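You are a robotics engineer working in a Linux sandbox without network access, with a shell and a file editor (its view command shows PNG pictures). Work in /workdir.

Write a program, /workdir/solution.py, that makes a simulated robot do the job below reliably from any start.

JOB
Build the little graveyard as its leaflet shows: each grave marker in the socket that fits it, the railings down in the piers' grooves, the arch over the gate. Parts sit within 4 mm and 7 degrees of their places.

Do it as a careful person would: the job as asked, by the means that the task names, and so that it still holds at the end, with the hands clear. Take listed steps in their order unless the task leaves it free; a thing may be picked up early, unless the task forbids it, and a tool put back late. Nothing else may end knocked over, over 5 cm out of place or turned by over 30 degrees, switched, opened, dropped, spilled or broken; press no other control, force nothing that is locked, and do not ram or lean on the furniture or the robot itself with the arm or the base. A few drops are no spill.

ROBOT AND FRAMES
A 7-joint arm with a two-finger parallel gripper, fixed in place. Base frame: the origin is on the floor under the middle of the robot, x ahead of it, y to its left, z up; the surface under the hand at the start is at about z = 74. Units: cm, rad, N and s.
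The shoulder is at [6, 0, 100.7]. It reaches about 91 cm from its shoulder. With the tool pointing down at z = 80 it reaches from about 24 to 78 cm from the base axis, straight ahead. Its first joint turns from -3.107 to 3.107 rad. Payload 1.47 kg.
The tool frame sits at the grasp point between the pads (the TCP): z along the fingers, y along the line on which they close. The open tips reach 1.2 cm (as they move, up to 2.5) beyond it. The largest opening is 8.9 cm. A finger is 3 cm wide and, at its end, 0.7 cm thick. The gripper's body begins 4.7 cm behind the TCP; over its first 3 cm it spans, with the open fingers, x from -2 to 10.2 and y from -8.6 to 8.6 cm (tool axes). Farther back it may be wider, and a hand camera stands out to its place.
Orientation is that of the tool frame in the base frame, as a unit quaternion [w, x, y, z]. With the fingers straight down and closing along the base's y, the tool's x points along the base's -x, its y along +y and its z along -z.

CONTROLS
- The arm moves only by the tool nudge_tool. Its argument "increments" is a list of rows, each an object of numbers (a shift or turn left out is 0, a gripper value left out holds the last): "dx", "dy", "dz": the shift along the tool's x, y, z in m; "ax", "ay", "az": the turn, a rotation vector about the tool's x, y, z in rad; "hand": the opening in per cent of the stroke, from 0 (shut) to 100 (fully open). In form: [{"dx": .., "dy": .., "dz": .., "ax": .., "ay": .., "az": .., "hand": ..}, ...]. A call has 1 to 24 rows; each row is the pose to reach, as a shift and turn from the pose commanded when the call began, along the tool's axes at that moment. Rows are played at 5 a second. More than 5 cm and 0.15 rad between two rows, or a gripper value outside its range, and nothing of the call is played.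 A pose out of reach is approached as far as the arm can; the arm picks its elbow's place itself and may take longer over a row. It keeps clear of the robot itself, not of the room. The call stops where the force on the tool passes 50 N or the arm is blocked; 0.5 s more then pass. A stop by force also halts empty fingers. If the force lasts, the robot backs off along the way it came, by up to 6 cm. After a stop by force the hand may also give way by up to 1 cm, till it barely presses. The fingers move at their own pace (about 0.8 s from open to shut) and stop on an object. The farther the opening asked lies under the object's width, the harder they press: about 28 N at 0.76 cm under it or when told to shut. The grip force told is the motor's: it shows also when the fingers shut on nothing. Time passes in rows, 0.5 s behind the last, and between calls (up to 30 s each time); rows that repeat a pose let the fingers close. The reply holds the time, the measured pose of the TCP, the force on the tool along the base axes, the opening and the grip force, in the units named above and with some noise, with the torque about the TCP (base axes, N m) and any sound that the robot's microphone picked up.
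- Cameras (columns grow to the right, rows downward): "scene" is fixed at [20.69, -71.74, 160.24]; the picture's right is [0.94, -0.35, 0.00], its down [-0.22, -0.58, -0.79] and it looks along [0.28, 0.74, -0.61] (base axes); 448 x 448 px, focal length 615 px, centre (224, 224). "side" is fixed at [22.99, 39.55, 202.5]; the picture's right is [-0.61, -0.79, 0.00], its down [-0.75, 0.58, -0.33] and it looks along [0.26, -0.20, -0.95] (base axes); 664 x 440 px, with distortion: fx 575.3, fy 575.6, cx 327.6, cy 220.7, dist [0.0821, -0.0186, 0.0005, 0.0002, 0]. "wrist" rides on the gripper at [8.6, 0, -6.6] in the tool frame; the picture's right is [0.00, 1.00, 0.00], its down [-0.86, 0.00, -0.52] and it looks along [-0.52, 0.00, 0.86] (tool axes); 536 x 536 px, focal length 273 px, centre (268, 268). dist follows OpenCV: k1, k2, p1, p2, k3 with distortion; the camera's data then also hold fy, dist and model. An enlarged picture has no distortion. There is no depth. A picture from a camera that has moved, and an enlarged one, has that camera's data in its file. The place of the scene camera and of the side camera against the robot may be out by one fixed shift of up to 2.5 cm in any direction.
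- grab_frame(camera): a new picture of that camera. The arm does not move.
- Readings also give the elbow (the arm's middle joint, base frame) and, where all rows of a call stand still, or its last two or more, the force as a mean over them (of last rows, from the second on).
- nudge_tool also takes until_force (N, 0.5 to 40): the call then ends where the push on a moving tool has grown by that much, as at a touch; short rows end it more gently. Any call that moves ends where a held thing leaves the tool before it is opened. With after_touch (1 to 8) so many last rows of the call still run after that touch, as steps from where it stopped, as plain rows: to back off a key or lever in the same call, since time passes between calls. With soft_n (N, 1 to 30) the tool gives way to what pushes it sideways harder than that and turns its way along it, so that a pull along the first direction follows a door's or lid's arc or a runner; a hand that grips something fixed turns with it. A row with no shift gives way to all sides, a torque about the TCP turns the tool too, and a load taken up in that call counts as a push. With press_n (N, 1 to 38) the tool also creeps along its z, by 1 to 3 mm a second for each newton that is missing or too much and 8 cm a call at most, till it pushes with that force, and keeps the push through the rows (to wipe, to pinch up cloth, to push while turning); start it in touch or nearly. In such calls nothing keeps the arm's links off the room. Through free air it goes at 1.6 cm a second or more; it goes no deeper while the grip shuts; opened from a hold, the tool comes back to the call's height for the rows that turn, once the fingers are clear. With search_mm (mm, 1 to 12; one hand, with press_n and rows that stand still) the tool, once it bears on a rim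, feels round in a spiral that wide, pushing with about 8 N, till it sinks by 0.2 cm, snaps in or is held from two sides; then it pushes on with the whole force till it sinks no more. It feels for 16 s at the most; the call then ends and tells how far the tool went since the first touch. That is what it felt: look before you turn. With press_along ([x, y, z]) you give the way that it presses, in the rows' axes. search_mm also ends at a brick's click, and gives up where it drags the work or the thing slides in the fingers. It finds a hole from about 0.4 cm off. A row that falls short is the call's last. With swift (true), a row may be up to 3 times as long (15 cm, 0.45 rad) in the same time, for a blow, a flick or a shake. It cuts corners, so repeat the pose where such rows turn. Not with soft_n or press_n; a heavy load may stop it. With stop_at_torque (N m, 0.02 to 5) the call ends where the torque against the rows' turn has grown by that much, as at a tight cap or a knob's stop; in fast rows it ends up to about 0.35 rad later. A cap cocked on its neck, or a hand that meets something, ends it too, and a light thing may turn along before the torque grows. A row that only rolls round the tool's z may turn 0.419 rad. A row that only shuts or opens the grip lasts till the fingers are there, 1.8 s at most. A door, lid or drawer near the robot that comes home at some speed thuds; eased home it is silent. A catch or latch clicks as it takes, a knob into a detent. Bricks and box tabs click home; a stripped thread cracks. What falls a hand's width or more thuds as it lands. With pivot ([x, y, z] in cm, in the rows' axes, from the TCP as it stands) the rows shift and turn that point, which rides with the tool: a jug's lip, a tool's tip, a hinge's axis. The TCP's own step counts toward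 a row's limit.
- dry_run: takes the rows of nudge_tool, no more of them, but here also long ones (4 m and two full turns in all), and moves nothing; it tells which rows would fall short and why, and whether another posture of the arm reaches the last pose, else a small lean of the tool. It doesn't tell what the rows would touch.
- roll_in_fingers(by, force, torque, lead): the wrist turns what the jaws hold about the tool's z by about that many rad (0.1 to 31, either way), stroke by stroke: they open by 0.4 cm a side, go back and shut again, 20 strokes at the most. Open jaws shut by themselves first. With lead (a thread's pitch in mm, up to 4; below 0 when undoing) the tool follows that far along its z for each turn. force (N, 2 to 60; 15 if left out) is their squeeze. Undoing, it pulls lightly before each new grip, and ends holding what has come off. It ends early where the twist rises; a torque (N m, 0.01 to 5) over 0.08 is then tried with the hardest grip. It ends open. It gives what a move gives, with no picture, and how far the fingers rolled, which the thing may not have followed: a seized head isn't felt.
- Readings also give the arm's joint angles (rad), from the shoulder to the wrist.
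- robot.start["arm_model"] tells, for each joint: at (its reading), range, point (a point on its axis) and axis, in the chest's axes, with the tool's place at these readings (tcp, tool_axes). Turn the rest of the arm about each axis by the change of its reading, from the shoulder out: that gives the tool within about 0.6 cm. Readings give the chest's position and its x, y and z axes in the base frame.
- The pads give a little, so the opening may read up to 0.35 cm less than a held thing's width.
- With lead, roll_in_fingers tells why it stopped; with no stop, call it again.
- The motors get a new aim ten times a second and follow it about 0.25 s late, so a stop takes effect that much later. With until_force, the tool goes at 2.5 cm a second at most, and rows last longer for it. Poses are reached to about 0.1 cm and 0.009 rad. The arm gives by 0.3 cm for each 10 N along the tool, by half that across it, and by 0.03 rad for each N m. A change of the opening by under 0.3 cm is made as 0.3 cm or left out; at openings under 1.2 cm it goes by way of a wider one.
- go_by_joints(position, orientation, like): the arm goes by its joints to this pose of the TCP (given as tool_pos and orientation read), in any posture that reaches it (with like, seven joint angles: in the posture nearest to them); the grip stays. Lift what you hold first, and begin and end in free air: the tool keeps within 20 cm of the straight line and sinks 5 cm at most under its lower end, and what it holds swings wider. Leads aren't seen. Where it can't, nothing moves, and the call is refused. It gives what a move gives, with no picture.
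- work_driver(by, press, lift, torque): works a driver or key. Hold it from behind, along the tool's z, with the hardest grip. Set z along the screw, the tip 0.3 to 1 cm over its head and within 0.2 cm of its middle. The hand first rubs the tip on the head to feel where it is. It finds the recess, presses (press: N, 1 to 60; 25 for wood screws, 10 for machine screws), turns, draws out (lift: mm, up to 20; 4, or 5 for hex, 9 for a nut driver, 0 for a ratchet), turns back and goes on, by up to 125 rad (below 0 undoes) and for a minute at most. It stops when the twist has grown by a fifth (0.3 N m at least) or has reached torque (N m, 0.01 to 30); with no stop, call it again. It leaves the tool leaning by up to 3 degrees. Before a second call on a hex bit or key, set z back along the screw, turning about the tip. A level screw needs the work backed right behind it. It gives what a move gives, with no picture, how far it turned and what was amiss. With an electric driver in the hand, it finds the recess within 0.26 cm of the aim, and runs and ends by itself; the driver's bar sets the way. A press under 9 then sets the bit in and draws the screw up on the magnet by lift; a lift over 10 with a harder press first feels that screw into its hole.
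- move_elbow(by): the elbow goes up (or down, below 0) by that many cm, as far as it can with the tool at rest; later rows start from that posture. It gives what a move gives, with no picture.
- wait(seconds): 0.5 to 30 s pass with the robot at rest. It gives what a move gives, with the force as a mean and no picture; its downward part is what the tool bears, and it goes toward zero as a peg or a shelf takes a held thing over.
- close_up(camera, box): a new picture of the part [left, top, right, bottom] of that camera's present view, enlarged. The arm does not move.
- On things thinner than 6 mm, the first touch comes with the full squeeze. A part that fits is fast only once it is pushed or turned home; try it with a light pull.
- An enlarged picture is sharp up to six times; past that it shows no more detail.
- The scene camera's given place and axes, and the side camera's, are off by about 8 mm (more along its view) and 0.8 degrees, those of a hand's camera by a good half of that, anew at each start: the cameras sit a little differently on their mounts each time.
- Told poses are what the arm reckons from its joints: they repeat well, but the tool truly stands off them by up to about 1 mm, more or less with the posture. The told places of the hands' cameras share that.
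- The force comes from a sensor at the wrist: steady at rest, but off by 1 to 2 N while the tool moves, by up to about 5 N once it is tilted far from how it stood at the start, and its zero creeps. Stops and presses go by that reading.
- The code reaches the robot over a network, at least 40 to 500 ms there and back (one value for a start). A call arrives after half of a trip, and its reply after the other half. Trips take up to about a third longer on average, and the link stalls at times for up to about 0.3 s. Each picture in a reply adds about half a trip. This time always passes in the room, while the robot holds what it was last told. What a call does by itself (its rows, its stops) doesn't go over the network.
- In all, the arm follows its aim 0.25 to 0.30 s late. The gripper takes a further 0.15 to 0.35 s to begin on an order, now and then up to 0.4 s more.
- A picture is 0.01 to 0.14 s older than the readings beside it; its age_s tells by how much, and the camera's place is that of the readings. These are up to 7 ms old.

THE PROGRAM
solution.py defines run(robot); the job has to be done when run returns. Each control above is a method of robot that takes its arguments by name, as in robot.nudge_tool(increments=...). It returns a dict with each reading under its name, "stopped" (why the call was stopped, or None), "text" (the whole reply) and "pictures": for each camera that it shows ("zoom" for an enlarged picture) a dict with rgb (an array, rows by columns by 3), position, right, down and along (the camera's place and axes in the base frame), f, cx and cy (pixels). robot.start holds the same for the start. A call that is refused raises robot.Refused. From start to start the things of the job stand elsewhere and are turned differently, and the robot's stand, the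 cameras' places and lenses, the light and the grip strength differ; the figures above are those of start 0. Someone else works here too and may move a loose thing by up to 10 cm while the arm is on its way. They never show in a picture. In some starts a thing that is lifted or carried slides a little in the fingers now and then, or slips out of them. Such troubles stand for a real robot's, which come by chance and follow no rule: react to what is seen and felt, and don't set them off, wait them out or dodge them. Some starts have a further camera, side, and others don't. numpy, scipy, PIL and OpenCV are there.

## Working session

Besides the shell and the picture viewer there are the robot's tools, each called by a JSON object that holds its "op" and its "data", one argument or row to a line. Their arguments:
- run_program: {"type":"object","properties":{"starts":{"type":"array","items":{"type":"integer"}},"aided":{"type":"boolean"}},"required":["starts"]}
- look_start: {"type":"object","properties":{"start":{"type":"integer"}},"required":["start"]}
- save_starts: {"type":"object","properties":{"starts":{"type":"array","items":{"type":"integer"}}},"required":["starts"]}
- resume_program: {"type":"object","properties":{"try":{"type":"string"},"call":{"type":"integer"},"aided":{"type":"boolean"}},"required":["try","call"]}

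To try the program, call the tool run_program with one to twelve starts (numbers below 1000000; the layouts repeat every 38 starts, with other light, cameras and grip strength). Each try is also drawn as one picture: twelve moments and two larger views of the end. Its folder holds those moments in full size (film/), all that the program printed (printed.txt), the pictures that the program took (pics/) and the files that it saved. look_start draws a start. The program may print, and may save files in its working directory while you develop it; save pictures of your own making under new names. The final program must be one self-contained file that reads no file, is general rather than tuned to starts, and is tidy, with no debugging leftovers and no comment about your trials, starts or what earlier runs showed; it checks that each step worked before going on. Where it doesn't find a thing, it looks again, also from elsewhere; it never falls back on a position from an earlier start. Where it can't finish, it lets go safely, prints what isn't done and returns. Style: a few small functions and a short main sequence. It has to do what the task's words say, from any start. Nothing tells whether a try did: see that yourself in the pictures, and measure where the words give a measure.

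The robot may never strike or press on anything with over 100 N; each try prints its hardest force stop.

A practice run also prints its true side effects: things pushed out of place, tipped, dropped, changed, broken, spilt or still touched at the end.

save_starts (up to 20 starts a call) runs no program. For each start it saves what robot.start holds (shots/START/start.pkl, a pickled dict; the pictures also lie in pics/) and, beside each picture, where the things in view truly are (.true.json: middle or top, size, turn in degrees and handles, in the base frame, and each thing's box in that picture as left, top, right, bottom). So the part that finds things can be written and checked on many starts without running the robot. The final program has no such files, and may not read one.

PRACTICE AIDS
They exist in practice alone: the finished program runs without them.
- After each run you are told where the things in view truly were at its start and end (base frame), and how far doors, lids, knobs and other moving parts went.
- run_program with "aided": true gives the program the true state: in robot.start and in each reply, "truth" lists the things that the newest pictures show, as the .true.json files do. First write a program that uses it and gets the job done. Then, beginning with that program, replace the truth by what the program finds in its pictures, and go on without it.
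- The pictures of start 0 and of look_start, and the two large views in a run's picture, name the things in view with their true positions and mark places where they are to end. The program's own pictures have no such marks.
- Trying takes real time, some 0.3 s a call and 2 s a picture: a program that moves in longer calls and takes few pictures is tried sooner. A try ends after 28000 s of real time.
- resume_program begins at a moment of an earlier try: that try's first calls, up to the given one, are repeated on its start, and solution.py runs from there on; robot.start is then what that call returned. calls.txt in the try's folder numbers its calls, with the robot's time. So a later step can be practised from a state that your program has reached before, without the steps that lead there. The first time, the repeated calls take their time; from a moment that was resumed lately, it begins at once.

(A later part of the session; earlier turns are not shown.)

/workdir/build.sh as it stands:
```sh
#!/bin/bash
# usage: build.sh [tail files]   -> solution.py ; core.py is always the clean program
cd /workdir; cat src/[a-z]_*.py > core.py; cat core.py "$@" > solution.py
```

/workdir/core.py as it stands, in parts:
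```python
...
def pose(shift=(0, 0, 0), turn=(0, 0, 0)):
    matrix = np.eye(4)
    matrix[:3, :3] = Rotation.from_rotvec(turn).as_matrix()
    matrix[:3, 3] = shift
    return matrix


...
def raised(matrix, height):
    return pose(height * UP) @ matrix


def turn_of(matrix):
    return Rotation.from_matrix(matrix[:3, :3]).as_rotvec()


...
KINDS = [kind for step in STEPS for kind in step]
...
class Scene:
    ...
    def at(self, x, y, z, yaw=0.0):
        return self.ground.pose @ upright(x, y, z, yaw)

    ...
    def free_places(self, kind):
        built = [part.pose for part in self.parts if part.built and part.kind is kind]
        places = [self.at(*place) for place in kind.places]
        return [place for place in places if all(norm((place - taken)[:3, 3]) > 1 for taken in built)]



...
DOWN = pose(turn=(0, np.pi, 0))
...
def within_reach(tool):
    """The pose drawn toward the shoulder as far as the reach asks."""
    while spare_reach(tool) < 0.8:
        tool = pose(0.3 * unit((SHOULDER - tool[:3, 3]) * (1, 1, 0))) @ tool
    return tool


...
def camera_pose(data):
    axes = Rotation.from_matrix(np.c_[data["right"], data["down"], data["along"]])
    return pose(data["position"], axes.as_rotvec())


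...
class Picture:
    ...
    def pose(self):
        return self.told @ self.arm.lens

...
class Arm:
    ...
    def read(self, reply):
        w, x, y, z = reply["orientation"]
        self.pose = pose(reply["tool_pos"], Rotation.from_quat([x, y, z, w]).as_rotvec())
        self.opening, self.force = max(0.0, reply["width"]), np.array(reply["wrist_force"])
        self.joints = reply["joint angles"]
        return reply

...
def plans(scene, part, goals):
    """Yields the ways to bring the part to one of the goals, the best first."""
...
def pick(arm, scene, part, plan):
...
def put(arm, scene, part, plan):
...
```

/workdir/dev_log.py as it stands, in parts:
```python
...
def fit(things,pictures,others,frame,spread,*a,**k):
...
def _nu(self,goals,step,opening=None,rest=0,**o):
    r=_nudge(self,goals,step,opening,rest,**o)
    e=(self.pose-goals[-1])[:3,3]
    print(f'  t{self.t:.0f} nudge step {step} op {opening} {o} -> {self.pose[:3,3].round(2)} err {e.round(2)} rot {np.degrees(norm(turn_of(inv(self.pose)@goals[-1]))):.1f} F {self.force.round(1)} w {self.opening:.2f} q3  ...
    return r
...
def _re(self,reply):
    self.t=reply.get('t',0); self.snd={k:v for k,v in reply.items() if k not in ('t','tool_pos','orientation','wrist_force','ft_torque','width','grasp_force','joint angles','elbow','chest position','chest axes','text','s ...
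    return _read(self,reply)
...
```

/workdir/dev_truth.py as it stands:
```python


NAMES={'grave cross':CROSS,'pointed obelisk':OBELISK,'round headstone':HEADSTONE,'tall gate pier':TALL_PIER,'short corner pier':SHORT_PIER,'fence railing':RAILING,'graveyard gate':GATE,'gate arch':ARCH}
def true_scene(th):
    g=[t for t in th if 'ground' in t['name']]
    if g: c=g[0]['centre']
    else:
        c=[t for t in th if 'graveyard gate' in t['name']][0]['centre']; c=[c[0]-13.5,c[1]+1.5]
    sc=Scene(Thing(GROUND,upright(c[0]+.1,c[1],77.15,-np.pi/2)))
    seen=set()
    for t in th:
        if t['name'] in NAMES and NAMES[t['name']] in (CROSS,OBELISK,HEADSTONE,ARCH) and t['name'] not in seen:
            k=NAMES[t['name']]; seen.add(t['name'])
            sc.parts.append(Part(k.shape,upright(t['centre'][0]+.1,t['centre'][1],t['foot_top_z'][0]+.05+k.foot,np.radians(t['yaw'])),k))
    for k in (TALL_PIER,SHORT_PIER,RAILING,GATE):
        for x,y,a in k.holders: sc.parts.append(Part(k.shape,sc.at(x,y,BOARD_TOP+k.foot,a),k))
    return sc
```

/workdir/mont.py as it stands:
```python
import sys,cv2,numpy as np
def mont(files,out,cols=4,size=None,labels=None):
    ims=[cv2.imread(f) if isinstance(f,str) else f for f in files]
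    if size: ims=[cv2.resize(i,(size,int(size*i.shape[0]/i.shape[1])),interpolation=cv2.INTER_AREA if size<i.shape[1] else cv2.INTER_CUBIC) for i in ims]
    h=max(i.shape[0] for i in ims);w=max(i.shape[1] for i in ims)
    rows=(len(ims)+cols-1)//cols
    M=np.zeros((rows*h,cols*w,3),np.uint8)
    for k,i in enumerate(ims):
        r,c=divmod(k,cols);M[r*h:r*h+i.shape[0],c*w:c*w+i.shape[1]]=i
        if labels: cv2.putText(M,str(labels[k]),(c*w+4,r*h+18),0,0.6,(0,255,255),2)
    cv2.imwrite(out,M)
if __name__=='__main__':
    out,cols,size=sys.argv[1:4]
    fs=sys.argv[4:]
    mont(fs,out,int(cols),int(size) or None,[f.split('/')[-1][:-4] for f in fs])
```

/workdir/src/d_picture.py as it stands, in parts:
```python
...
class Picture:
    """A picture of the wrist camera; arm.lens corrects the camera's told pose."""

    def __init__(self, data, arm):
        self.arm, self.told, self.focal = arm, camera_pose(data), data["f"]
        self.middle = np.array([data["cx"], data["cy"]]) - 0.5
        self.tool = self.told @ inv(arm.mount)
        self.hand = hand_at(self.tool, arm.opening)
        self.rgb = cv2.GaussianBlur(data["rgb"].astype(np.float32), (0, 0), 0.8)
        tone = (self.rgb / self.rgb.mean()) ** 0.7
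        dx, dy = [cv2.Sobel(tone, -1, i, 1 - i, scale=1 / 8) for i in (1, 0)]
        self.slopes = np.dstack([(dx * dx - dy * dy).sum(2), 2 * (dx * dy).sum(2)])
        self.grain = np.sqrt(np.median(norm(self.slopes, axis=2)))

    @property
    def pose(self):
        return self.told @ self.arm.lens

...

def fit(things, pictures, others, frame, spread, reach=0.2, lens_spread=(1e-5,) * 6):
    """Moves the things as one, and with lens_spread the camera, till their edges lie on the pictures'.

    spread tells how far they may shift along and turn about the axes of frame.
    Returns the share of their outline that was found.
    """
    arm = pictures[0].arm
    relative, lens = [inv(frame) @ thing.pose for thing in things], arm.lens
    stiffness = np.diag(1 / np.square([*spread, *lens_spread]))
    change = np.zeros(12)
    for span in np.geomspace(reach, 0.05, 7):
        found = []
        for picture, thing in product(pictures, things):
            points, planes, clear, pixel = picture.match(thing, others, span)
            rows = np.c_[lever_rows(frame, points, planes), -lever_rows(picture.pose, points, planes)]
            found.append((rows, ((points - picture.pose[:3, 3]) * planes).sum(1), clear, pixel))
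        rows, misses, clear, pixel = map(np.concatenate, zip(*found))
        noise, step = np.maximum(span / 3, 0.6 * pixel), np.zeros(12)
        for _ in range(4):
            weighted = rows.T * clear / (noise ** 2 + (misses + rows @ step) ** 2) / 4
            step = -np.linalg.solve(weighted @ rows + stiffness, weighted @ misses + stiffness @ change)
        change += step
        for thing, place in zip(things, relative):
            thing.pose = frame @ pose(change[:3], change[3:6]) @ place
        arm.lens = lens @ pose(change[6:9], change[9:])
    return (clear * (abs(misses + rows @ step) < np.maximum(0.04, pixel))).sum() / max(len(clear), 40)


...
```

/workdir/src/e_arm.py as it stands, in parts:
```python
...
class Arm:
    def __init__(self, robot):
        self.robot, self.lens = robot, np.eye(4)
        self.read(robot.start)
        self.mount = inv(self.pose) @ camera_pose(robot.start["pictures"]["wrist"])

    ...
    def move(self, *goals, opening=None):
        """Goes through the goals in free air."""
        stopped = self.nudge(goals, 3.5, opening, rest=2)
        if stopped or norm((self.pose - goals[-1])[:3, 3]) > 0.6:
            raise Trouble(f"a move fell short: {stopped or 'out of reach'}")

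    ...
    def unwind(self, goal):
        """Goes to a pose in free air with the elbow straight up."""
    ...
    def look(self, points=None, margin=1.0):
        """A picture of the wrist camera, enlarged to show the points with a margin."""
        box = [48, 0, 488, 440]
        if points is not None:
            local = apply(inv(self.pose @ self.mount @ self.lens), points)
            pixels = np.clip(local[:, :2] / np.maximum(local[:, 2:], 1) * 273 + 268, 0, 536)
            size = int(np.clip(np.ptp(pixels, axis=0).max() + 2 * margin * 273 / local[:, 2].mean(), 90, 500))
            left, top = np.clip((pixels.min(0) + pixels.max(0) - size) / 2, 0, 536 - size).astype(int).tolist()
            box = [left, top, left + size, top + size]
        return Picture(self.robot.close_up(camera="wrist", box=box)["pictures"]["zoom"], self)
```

```bash
cd /workdir && sed -i 's/ {"joints allow.*//; s/: the force on the tool changed.*//' runs/008_start0/printed.txt; cut -c1-200 runs/008_start0/printed.txt; python mont.py v/a.png 3 640 $(ls runs/008_start0/dbg_00[1-6]*.jpg)
```

```text
  t3 nudge step 3.5 op None {} -> [ 54.56  20.79 100.96] err [-0.05  0.   -0.04] rot 0.5 F [-0.1  0.   0.1] w 8.88 q3 0.02 q7 -1.49 
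  t5 nudge step 3.5 op 8.9 {} -> [54.56 20.82 97.05] err [-0.05  0.03  0.05] rot 0.3 F [-0.1  0.2 -0.2] w 8.88 q3 0.03 q7 -1.48 
  t9 nudge step 3.5 op 8.9 {} -> [59.69 18.35 97.02] err [0.   0.06 0.02] rot 0.5 F [0.1 0.1 0. ] w 8.88 q3 -0.13 q7 -0.04 
  t13 nudge step 3.5 op 8.9 {} -> [57.26 13.21 97.01] err [ 0.07 -0.    0.01] rot 0.3 F [-0.2 -0.1  0. ] w 8.88 q3 -0.31 q7 1.45 
   fit#1 run site share 0.97 d [ 0.1  -0.04  0.2 ] [ 0.  -0.  -0.7] at [56.   16.96 77.35]
lens [0.06297302 0.09014582 0.38355135] [ 0.00161603 -0.00233689  0.00680721]
== cross [39.7  6.3 75.8] w 1.0 lean 0.0 tilt 0.0
  t18 nudge step 3.5 op 2.4 {} -> [39.67  6.17 90.79] err [ 0.01 -0.09 -0.06] rot 0.4 F [ 0.1 -0.1  0. ] w 2.40 q3 -0.37 q7 0.48 
   fit#2 confirm cross share 0.97 d [-0.01 -0.02 -0.02] [-0.1  0.3 -0. ] at [39.79  6.01 75.82]
  t20 nudge step 3.5 op None {} -> [39.86  6.04 90.79] err [ 0.01  0.01 -0.06] rot 0.3 F [0.1 0.1 0. ] w 2.40 q3 -0.37 q7 0.48 
  t24 nudge step 0.5 op None {'until_force': 6.0} -> [39.83  5.99 82.05] err [ 0.01 -0.03  0.04] rot 0.2 F [-0.1 -0.1  0.1] w 2.40 q3 -0.41 q7 0.42 
   fit#3 confirm cross share 0.96 d [-0.02 -0.   -0.04] [-0.   0.1 -0. ] at [39.75  6.06 75.79]
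  t26 nudge step 3.5 op None {} -> [39.71  6.05 81.97] err [-0.08 -0.01 -0.  ] rot 0.2 F [ 0.1 -0.2  0.2] w 2.40 q3 -0.41 q7 0.42 
  t27 nudge step 3.5 op None {} -> [39.86  6.1  81.95] err [ 0.07  0.04 -0.02] rot 0.2 F [ 0.  -0.3  0. ] w 2.43 q3 -0.40 q7 0.42 
  t28 nudge step 3.5 op None {} -> [39.7   6.06 81.97] err [-0.09 -0.   -0.  ] rot 0.5 F [ 0.  -0.3  0.1] w 2.40 q3 -0.40 q7 0.44 
  t30 nudge step 3.5 op None {} -> [39.79  6.07 82.  ] err [0.   0.01 0.03] rot 0.2 F [ 0.1 -0.1  0.1] w 2.40 q3 -0.40 q7 0.42 
  t32 nudge step 1 op 0 {} -> [39.79  6.07 82.  ] err [0. 0. 0.] rot 0.0 F [0.1 0.  0.1] w 0.99 q3 -0.40 q7 0.42 
  t35 nudge step 3.5 op None {} -> [39.79  6.14 96.16] err [0.   0.07 0.02] rot 0.0 F [ 0.  -0.3 -0.5] w 0.99 q3 -0.34 q7 0.49 
  t40 nudge step 3.5 op None {} -> [60.12  9.13 96.12] err [ 0.02  0.02 -0.02] rot 0.2 F [-0.3  0.1 -0.2] w 0.99 q3 -0.45 q7 -1.48 
   fit#4 sight cross share 0.74 d [ 0.04 -0.04 -0.03] [ 0.  -0.1  0.3] at [60.31  8.86 89.92]
   slide [-0.41 -0.03  0.02] [ 0.  -0.1  0.3]
  t46 nudge step 0.5 op None {'until_force': 6.0} -> [60.2   9.5  85.54] err [ 0.06 -0.02 -0.02] rot 0.3 F [-0.3 -0.2 -0.2] w 0.99 q3 -0.43 q7 -1.54 
   fit#5 sight cross share 0.81 d [ 0. -0. -0.] [-0.   0.1  0.2] at [60.38  9.28 79.33]
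   slide [-0. -0. -0.] [-0.   0.1  0.2]
   fit#6 aim site share 1.00 d [-0.11  0.1   0.  ] [ 0.  0. -0.] at [56.1  17.06 77.36]
  t47 nudge step 3.5 op None {} -> [60.2   9.62 85.53] err [-0.04  0.    0.07] rot 0.5 F [-0.1 -0.3 -0.1] w 0.99 q3 -0.43 q7 -1.54 
  t49 nudge step 3.5 op None {} -> [60.21  9.6  85.38] err [-0.03 -0.02 -0.08] rot 0.3 F [-0.3 -0.2 -0.2] w 0.99 q3 -0.43 q7 -1.54 
  t50 nudge step 3.5 op None {} -> [60.23  9.7  85.51] err [-0.01  0.08  0.05] rot 0.3 F [ 0.  -0.4 -0.5] w 0.99 q3 -0.43 q7 -1.54 
  t51 nudge step 3.5 op None {} -> [60.28  9.55 85.49] err [ 0.04 -0.07  0.03] rot 0.3 F [-0.2 -0.1 -0.4] w 0.99 q3 -0.43 q7 -1.55 
  t54 nudge step 0.1 op None {'until_force': 8} -> [60.29  9.62 85.08] err [0.05 0.   0.52] rot 0.4 F [ 0.  -0.2  0.5] w 0.99 q3 -0.43 q7 -1.54 stopped in row 10
  t55 nudge step 0.5 op None {'until_force': 6.0} -> [60.18  9.65 85.56] err [-0.06  0.03  0.  ] rot 0.2 F [-0.1  0.2 -0.1] w 0.99 q3 -0.43 q7 -1.54 
   fit#7 sight cross share 0.77 d [ 0. -0. -0.] [-0.   0.   0.2] at [60.42  9.41 79.37]
   slide [ 0. -0. -0.] [-0.   0.   0.2]
   fit#8 aim site share 0.85 d [-0.09  0.1   0.01] [ 0.  0. -0.] at [56.1  17.05 77.36]
  t56 nudge step 3.5 op None {} -> [60.31  9.6  85.44] err [ 0.06 -0.   -0.02] rot 0.1 F [-0.1  0.  -0.1] w 0.99 q3 -0.43 q7 -1.54 
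  t58 nudge step 3.5 op None {} -> [60.2   9.63 85.43] err [-0.05  0.03 -0.03] rot 0.6 F [-0.2  0.  -0.3] w 0.99 q3 -0.43 q7 -1.54 
  t59 nudge step 3.5 op None {} -> [60.24  9.52 85.49] err [-0.01 -0.08  0.03] rot 0.1 F [-0.1 -0.1 -0.2] w 0.99 q3 -0.43 q7 -1.54 
  t60 nudge step 3.5 op None {} -> [60.27  9.62 85.46] err [0.02 0.02 0.  ] rot 0.1 F [ 0.1 -0.1 -0.5] w 0.99 q3 -0.42 q7 -1.54 
  t63 nudge step 0.1 op None {'until_force': 8} -> [60.28  9.6  85.09] err [ 0.03 -0.    0.53] rot 0.1 F [ 0.  -0.4  0.6] w 0.99 q3 -0.42 q7 -1.54 stopped in row 10
  t64 nudge step 0.5 op None {'until_force': 6.0} -> [60.18  9.67 85.51] err [-0.07  0.07 -0.05] rot 0.1 F [ 0.   0.  -0.2] w 0.99 q3 -0.42 q7 -1.54 
   fit#9 sight cross share 0.87 d [-0.02 -0.01  0.02] [-0.1  0.5  0.4] at [60.41  9.42 79.28]
   slide [-0.03 -0.01  0.02] [-0.1  0.5  0.4]
   fit#10 aim site share 0.86 d [-0.08  0.1   0.01] [ 0.  0. -0.] at [56.1  17.03 77.36]
  t65 nudge step 3.5 op None {} -> [60.25  9.55 85.47] err [-0.01 -0.07 -0.  ] rot 0.4 F [-0.1 -0.1 -0.5] w 0.99 q3 -0.42 q7 -1.55 
  t67 nudge step 3.5 op None {} -> [60.28  9.64 85.47] err [ 0.02  0.02 -0.  ] rot 0.4 F [-0.1 -0.1 -0.3] w 0.99 q3 -0.42 q7 -1.53 
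  t68 nudge step 3.5 op None {} -> [60.28  9.63 85.47] err [ 0.02  0.01 -0.  ] rot 0.1 F [ 0.  -0.1 -0.4] w 0.99 q3 -0.42 q7 -1.54 
  t71 nudge step 0.1 op None {'until_force': 8} -> [60.32  9.64 85.08] err [0.06 0.02 0.51] rot 0.1 F [-0.2 -0.1  0.5] w 0.99 q3 -0.41 q7 -1.54 stopped in row 9
  t72 nudge step 0.5 op None {'until_force': 6.0} -> [60.17  9.56 85.51] err [-0.09 -0.06 -0.06] rot 0.1 F [-0.1 -0.1 -0.3] w 0.99 q3 -0.42 q7 -1.54 
   fit#11 sight cross share 0.90 d [-0.03 -0.01  0.03] [-0.1  0.4  0.2] at [60.37  9.28 79.37]
   slide [ 0.03 -0.01 -0.02] [-0.1 -0.4  0.2]
   fit#12 aim site share 0.98 d [-0.08  0.1   0.01] [0. 0. 0.] at [56.1  17.03 77.37]
  t73 nudge step 3.5 op None {} -> [60.31  9.63 85.54] err [0.03 0.04 0.08] rot 0.4 F [-0.1 -0.1 -0.4] w 0.99 q3 -0.42 q7 -1.54 
  t74 nudge step 3.5 op None {} -> [60.31  9.61 85.4 ] err [ 0.03  0.02 -0.06] rot 0.3 F [ 0.1  0.  -0.3] w 0.99 q3 -0.41 q7 -1.55 
  t76 nudge step 3.5 op None {} -> [60.25  9.51 85.52] err [-0.03 -0.08  0.06] rot 0.5 F [-0.4  0.  -0.2] w 0.99 q3 -0.41 q7 -1.55 
  t77 nudge step 3.5 op None {} -> [60.3   9.62 85.49] err [0.02 0.03 0.03] rot 0.4 F [-0.2 -0.2 -0.2] w 0.99 q3 -0.41 q7 -1.54 
  t80 nudge step 0.1 op None {'until_force': 8} -> [60.29  9.64 85.1 ] err [0.01 0.05 0.54] rot 0.4 F [-0.1  0.   0.8] w 0.99 q3 -0.41 q7 -1.54 stopped in row 10
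TROUBLE the cross does not go in
```

View /workdir/v/a.png

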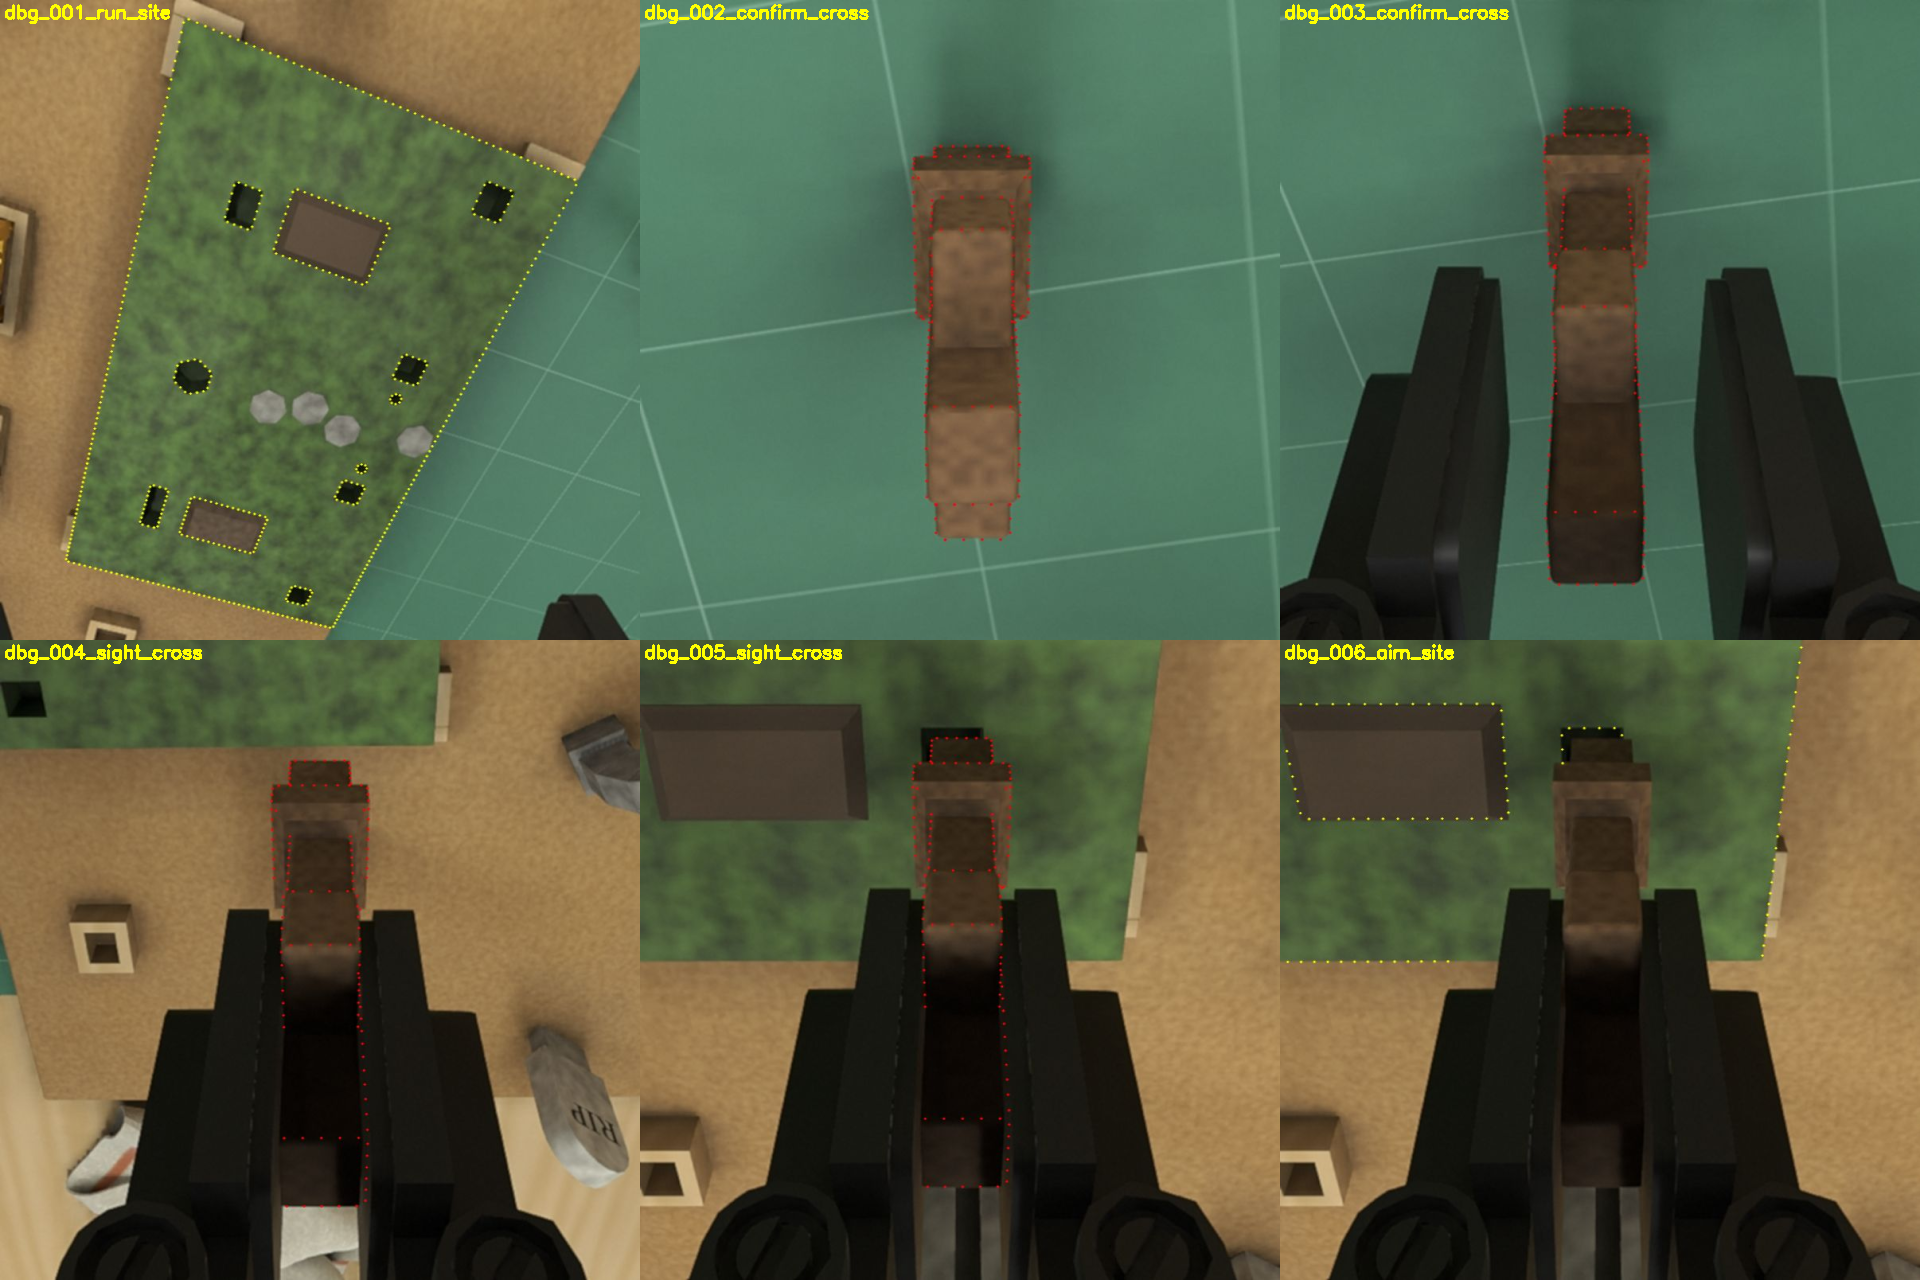

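```bash
cd /workdir && cat > t0.py <<'E'
from core import *
import pickle,json,glob
np.set_printoptions(suppress=True,linewidth=150)
L=pickle.load(open('runs/006_start0/log.pkl','rb'))
st=pickle.load(open('shots/0/start.pkl','rb'))
class R: start=st
arm=Arm(R)
print(arm.mount.round(4))
print({k:v for k,v in st['pictures']['wrist'].items() if k!='rgb'})
for l in L[:8]:
    arm.read(l['o']); m=inv(arm.pose)@camera_pose(l['pic'])
    print(m[:3,3].round(3),turn_of(m).round(4))
print({k:v for k,v in L[0]['pic'].items() if k!='rgb'})
E
python t0.py; ls runs/008_start0/pics | head; cat runs/008_start0/pics/*zoom*.json | head -c 1500; cat runs/008_start0/calls.txt | head -20 | cut -c1-200
```

```text
[[-0.0023 -0.8551 -0.5184  8.4601]
 [ 1.     -0.0019 -0.0015 -0.0431]
 [ 0.0003 -0.5184  0.8551 -6.72  ]
 [ 0.      0.      0.      1.    ]]
{'position': array([ 36.81,  28.27, 106.78]), 'right': array([ 0.0004,  1.    , -0.0003]), 'down': array([ 0.8551, -0.0001,  0.5184]), 'along': array([ 0.5184, -0.0004, -0.8551]), 'f': 273.2, 'cx': 268.0, 'cy': 268.0, 'age_s': 0.03}
[ 8.43  -0.073 -6.73 ] [-0.4262 -0.4275  1.5303]
[ 8.59   0.156 -6.75 ] [-0.4267 -0.424   1.5289]
[ 8.813  0.07  -6.722] [-0.425 -0.426  1.53 ]
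[ 8.68  -0.15  -6.743] [-0.4238 -0.427   1.5299]
[ 8.691 -0.161 -6.703] [-0.4235 -0.4267  1.5294]
[ 8.557  0.188 -6.707] [-0.4257 -0.4254  1.5314]
[ 8.504 -0.038 -6.776] [-0.4273 -0.428   1.5299]
[ 8.463 -0.03  -6.733] [-0.4262 -0.4273  1.53  ]
{'position': array([ 49.71,  16.9 , 100.27]), 'right': array([ 0.0001,  1.    , -0.0003]), 'down': array([0.8554, 0.0001, 0.518 ]), 'along': array([ 0.5181, -0.0003, -0.8554]), 'f': 412.5, 'cx': 268.8, 'cy': 388.0, 'age_s': 0.029}
000_scene.json
000_scene.png
000_side.json
000_side.png
000_wrist.json
000_wrist.png
004_zoom.json
004_zoom.png
007_zoom.json
007_zoom.png
{"position": [52.02, 28.95, 103.81], "right": [0.9487, 0.3162, -0.001], "down": [0.271, -0.8115, 0.5178], "along": [0.1629, -0.4915, -0.8555], "f": 506.8, "cx": 230.0, "cy": 389.5, "age_s": 0.034}{"position": [68.1, 21.07, 103.7], "right": [0.3236, -0.9462, -0.0066], "down": [-0.8078, -0.2799, 0.5189], "along": [-0.4927, -0.1626, -0.8549], "f": 491.5, "cx": 248.2, "cy": 361.5, "age_s": 0.045}{"position": [60.21, 4.99, 103.78], "right": [-0.9468, -0.3219, -0.0016], "down": [-0.277, 0.8125, 0.513], "along": [-0.1638, 0.4861, -0.8584], "f": 506.8, "cx": 230.0, "cy": 385.8, "age_s": 0.039}{"position": [48.39, 4.65, 97.56], "right": [-0.1682, -0.9857, -0.0046], "down": [-0.8458, 0.1419, 0.5143], "along": [-0.5064, 0.0904, -0.8576], "f": 1331.4, "cx": 268.0, "cy": 414.2, "age_s": 0.046}{"position": [48.59, 4.53, 88.68], "right": [-0.1683, -0.9858, 0.0027], "down": [-0.8396, 0.1448, 0.5235], "along": [-0.5164, 0.0858, -0.852], "f": 774.9, "cx": 269.4, "cy": 119.1, "age_s": 0.029}{"position": [60.42, 17.75, 102.84], "right": [0.9999, -0.015, 0.0002], "down": [-0.013, -0.8547, 0.519], "along": [-0.0077, -0.519, -0.8548], "f": 725.0, "cx": 268.0, "cy": 127.4, "age_s": 0.022}{"position":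 [60.4, 18.14, 92.25], "right": [1.0, -0.0068, 0.0014], "down": [-0.0066, -0.8551, 0.5183], "along": [-0.0023, -0.5184, -0.8552], "f": 728.6, "cx": 269.3, "cy": 109.3, "age_s": 0.042}{"position": [60.38, 18.24, 92.31], "right": [1.0, -0.0033, 0.0036], "down": [-0.0047, -0.8563, 0.5164], "along": [0.0013,1 2.0 s go_by_joints
2 3.3 s nudge_tool
3 4.8 s nudge_tool
4 4.9 s close_up
5 9.0 s nudge_tool
6 9.1 s close_up
7 13.1 s nudge_tool
8 13.2 s close_up
9 17.9 s nudge_tool
10 18.1 s close_up
11 19.5 s nudge_tool
12 24.0 s nudge_tool
13 24.2 s close_up
14 25.6 s nudge_tool
15 26.9 s nudge_tool
16 28.2 s nudge_tool
17 29.5 s nudge_tool
18 31.8 s nudge_tool
19 35.1 s nudge_tool
20 40.2 s nudge_tool
```

```bash
cd /workdir && cat > t0.py <<'E'
from core import *
import pickle,json,glob
np.set_printoptions(suppress=True,linewidth=150)
L=pickle.load(open('runs/006_start0/log.pkl','rb'))
st=pickle.load(open('shots/0/start.pkl','rb'))
class R: start=st
arm=Arm(R)
A=[];y=[];yr=[]
for l in L:
    arm.read(l['o']); c=camera_pose(l['pic'])
    A.append(np.c_[arm.pose[:3,:3],np.eye(3)]); y.append(c[:3,3]-arm.pose[:3,3])
    yr.append(turn_of(c@inv(arm.pose@arm.mount)))
A=np.vstack(A)
for v in (y,yr):
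    v=np.hstack(v); x=np.linalg.lstsq(A,v,rcond=1e-3)[0]; print(x.round(4),(A@x-v).reshape(-1,3).std(0).round(4))
for s in range(10):
    R.start=pickle.load(open(f'shots/{s}/start.pkl','rb')); a=Arm(R); print(s,a.mount[:3,3].round(2),turn_of(a.mount).round(4))
E
python t0.py
```

```text
[ 8.6397  0.0002 -6.6044  0.1794 -0.045   0.1292] [0.0169 0.015  0.0176]
[-0.0002  0.0016 -0.0016 -0.0003 -0.0011 -0.0006] [0.0007 0.0008 0.0007]
0 [ 8.46 -0.04 -6.72] [-0.4265 -0.4279  1.5305]
1 [ 8.82  0.13 -6.71] [-0.4263 -0.428   1.53  ]
2 [ 8.44  0.12 -6.49] [-0.4253 -0.4238  1.5285]
3 [ 8.62  0.13 -6.72] [-0.4265 -0.4243  1.527 ]
4 [ 8.64 -0.05 -6.62] [-0.4257 -0.4257  1.5306]
5 [ 8.6  -0.18 -6.73] [-0.425  -0.4281  1.5306]
6 [ 8.54  0.1  -6.72] [-0.4237 -0.4256  1.5285]
7 [ 8.82  0.02 -6.72] [-0.4267 -0.4273  1.53  ]
8 [ 8.82 -0.09 -6.74] [-0.4252 -0.4261  1.5295]
9 [ 8.76  0.11 -6.73] [-0.4264 -0.4282  1.5293]
```

```bash
cd /workdir && python - <<'E'
p='/workdir/src/d_picture.py'; s=open(p).read()
s=s.replace('''    """A picture of the wrist camera; arm.lens corrects the camera's told pose."""

    def __init__(self, data, arm):
        self.arm, self.told, self.focal = arm, camera_pose(data), data["f"]
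        self.middle = np.array([data["cx"], data["cy"]]) - 0.5
        self.tool = self.told @ inv(arm.mount)
''','''    """A picture of the wrist camera, taken where the arm now stands."""

    def __init__(self, data, arm):
        self.arm, self.tool, self.focal = arm, arm.pose, data["f"]
        self.middle = np.array([data["cx"], data["cy"]]) - 0.5
''')
s=s.replace("return self.told @ self.arm.lens","return self.tool @ self.arm.mount")
s=s.replace("lens_spread","mount_spread").replace("relative, lens = [inv(frame) @ thing.pose for thing in things], arm.lens","relative, mount = [inv(frame) @ thing.pose for thing in things], arm.mount").replace("arm.lens = lens @","arm.mount = mount @")
open(p,'w').write(s)
p='/workdir/src/e_arm.py'; s=open(p).read()
s=s.replace("self.robot, self.lens = robot, np.eye(4)","self.robot = robot").replace("self.pose @ self.mount @ self.lens","self.pose @ self.mount")
open(p,'w').write(s)
p='/workdir/dev_log.py'; s=open(p).read()
s=s.replace("""{r or ""} {self.snd}')""","""{(r or "").replace("the force on the tool changed by as much as was asked; the commanded pose now lies on the row\\'s line, as far along as the tool got","TOUCH")} {self.snd}')""")
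s=s.replace("and 'mean' not in k}","and 'mean' not in k and 'joints allow' not in k and 'stopped in' not in k}")
open(p,'w').write(s)
E
cat > dev_run1.py <<'E'


def run(robot):
    arm=Arm(robot); th=list(robot.start['truth'])
    sc=true_scene(th)
    g=sc.ground; pics=[]
    for i,(x,y,z,yaw) in enumerate([(-20,0,22,np.pi),(0,6,22,np.pi/2),(20,0,22,0),(0,0,14,0),(0,2,14,np.pi/2),(0,0,14,np.pi)]):
        tool=within_reach(sc.at(x,y,z,yaw+np.pi)@DOWN)
        arm.unwind(raised(tool,4)) if i==0 else None
        arm.move(tool,opening=8.9); pics.append(arm.look(g.corners))
    before=g.pose.copy()
    fit([g],pics,[],pose(g.centre),(1,1,.3,.001,.001,.05),.8,mount_spread=(.5,.5,.5,.01,.01,.01))
    fit([g],pics,[],pose(g.centre),(1,1,.3,.001,.001,.05),.15,mount_spread=(.5,.5,.5,.01,.01,.01))
    print('mount',arm.mount[:3,3],turn_of(arm.mount))
    for p in sc.parts: p.pose=g.pose@inv(before)@p.pose
    for k in KINDS:
        for p in [p for p in sc.parts if p.kind is k]:
            pl=next(plans(sc,p,sc.free_places(k)),None)
            print('==',k.name,p.pose[:3,3].round(1),'w',pl.width,'lean',pl.lean,'tilt',np.degrees(np.arccos(np.clip(-pl.hold[2,2],-1,1))).round())
            try:
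                pick(arm,sc,p,pl); put(arm,sc,p,pl)
            except Trouble as e:
                print('TROUBLE',e); return
            finally: print('-'*1500)
E
./build.sh dev_truth.py dev_log.py dev_run1.py; python -c "import solution"
```

```text
(no output)
```

{"op": "run_program", "data": {
  "starts": [0],
  "aided": true
}}

```text
start 0: the program ran to its end; ended at 599 s after 323 calls; force stops 0; side effects: none; picture: runs/009_start0/film.png
truly, at the start (base frame, cm): short corner pier middle [51.3, 37.5, 79.0], turned -90.0 degrees; tall gate pier middle [60.8, 45.5, 80.3], turned 0.0 degrees; tall gate pier middle [60.3, -1.5, 80.3], turned -90.0 degrees; short corner pier middle [51.8, 45.0, 79.0], turned 0.0 degrees; fence railing middle [69.3, 38.5, 77.4], turned -90.0 degrees; fence railing middle [69.3, 26.5, 77.4], turned -90.0 degrees; graveyard gate middle [69.3, 15.5, 78.6], turned -90.0 degrees; gate arch middle [73.1, 4.4, 78.0], turned -152.0 degrees; round headstone middle [70.4, -12.2, 78.3], turned -37.0 degrees; pointed obelisk middle [73.1, 14.2, 79.8], turned -176.0 degrees; grave cross middle [39.6, 6.1, 78.1], turned 171.0 degrees; graveyard ground middle [55.8, 17.0, 76.2], turned -90.0 degrees; little graveyard board middle [61.8, 17.0, 75.0], turned -90.0 degrees
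truly, at the end (base frame, cm): short corner pier middle [50.6, 5.8, 79.6], turned -89.0 degrees; tall gate pier middle [50.6, 20.6, 81.0], turned 90.0 degrees; tall gate pier middle [50.6, 13.5, 81.0], turned -90.0 degrees; short corner pier middle [50.6, 28.3, 79.6], turned 90.0 degrees; fence railing middle [50.6, 9.7, 79.6], turned -91.0 degrees; fence railing middle [50.6, 24.5, 79.6], turned -90.0 degrees; graveyard gate middle [50.6, 17.0, 79.6], turned -90.0 degrees; gate arch middle [50.6, 17.1, 88.7], turned -90.0 degrees; round headstone middle [60.0, 24.8, 78.9], turned -90.0 degrees; pointed obelisk middle [60.0, 17.1, 80.4], turned -90.0 degrees; grave cross middle [60.1, 9.2, 79.6], turned -90.0 degrees; graveyard ground middle [55.8, 17.0, 76.2], turned -90.0 degrees; little graveyard board middle [61.8, 17.0, 75.0], turned -90.0 degrees; little graveyard leaflet middle [88.8, 17.0, 87.3], turned -90.0 degrees
 F [ 0.1 -0.1  0. ] w 1.41 q3 0.17 q7 -1.20  
  t587 nudge step 3.5 op None {} -> [50.59 17.16 92.38] err [0.02 0.03 0.05] rot 0.4 F [-0.1  0.2 -0.1] w 1.41 q3 0.17 q7 -1.19  
  t590 nudge step 0.1 op None {'until_force': 8} -> [50.56 17.15 91.4 ] err [-0.01  0.02 -0.03] rot 0.4 F [-0.1  0.2 -0.1] w 1.41 q3 0.17 q7 -1.20  
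  t591 nudge step 0.3 op None {'until_force': 10} -> [50.55 17.13 91.72] err [-0.02 -0.   -0.01] rot 0.2 F [-0.2  0.4  0.1] w 1.41 q3 0.17 q7 -1.19  
  t594 nudge step 0.1 op None {'until_force': 10} -> [50.56 17.16 91.24] err [-0.01  0.03  0.81] rot 0.3 F [0.1 0.1 0.8] w 1.41 q3 0.17 q7 -1.19 stopped in row 13: TOUCH 
  t596 nudge step 1 op 2.4 {} -> [50.44 17.08 91.26] err [-0.12 -0.08  0.02] rot 0.0 F [-0.1  0.1  0.5] w 2.37 q3 0.17 q7 -1.20  
  t598 nudge step 3.5 op None {} -> [50.45 17.09 94.21] err [ 0.01  0.03 -0.05] rot 0.0 F [0.1 0.1 0.5] w 2.37 q3 0.17 q7 -1.20  
   fit#76 confirm arch share 0.88 d [-0.    0.01  0.01] [0.2 0.2 0.1] at [50.57 17.03 85.37]
------------------------------------------------------------------------------------------------------------------------------------------------------------------------------------------------------------------------------------------------------------------------------------------------------------------------------------------------------------------------------------------------------------------------------------------------------------------------------------------------------------------------------------------------------------------------------------------------------------------------------------------------------------------------------------------------------------------------------------------------------------------------------------------------------------------------------------------------------------------------------------------------------------------------------------------------------------------------------------------------------------------------------------------------------------------------------------------------------------------------------------------------------------------------------------------------------------------------------------------------------------------------------------------------------------------------------------------------------------------------------------------------------------------------------------------------------------------------------------------------------------------------------------------------------------
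```

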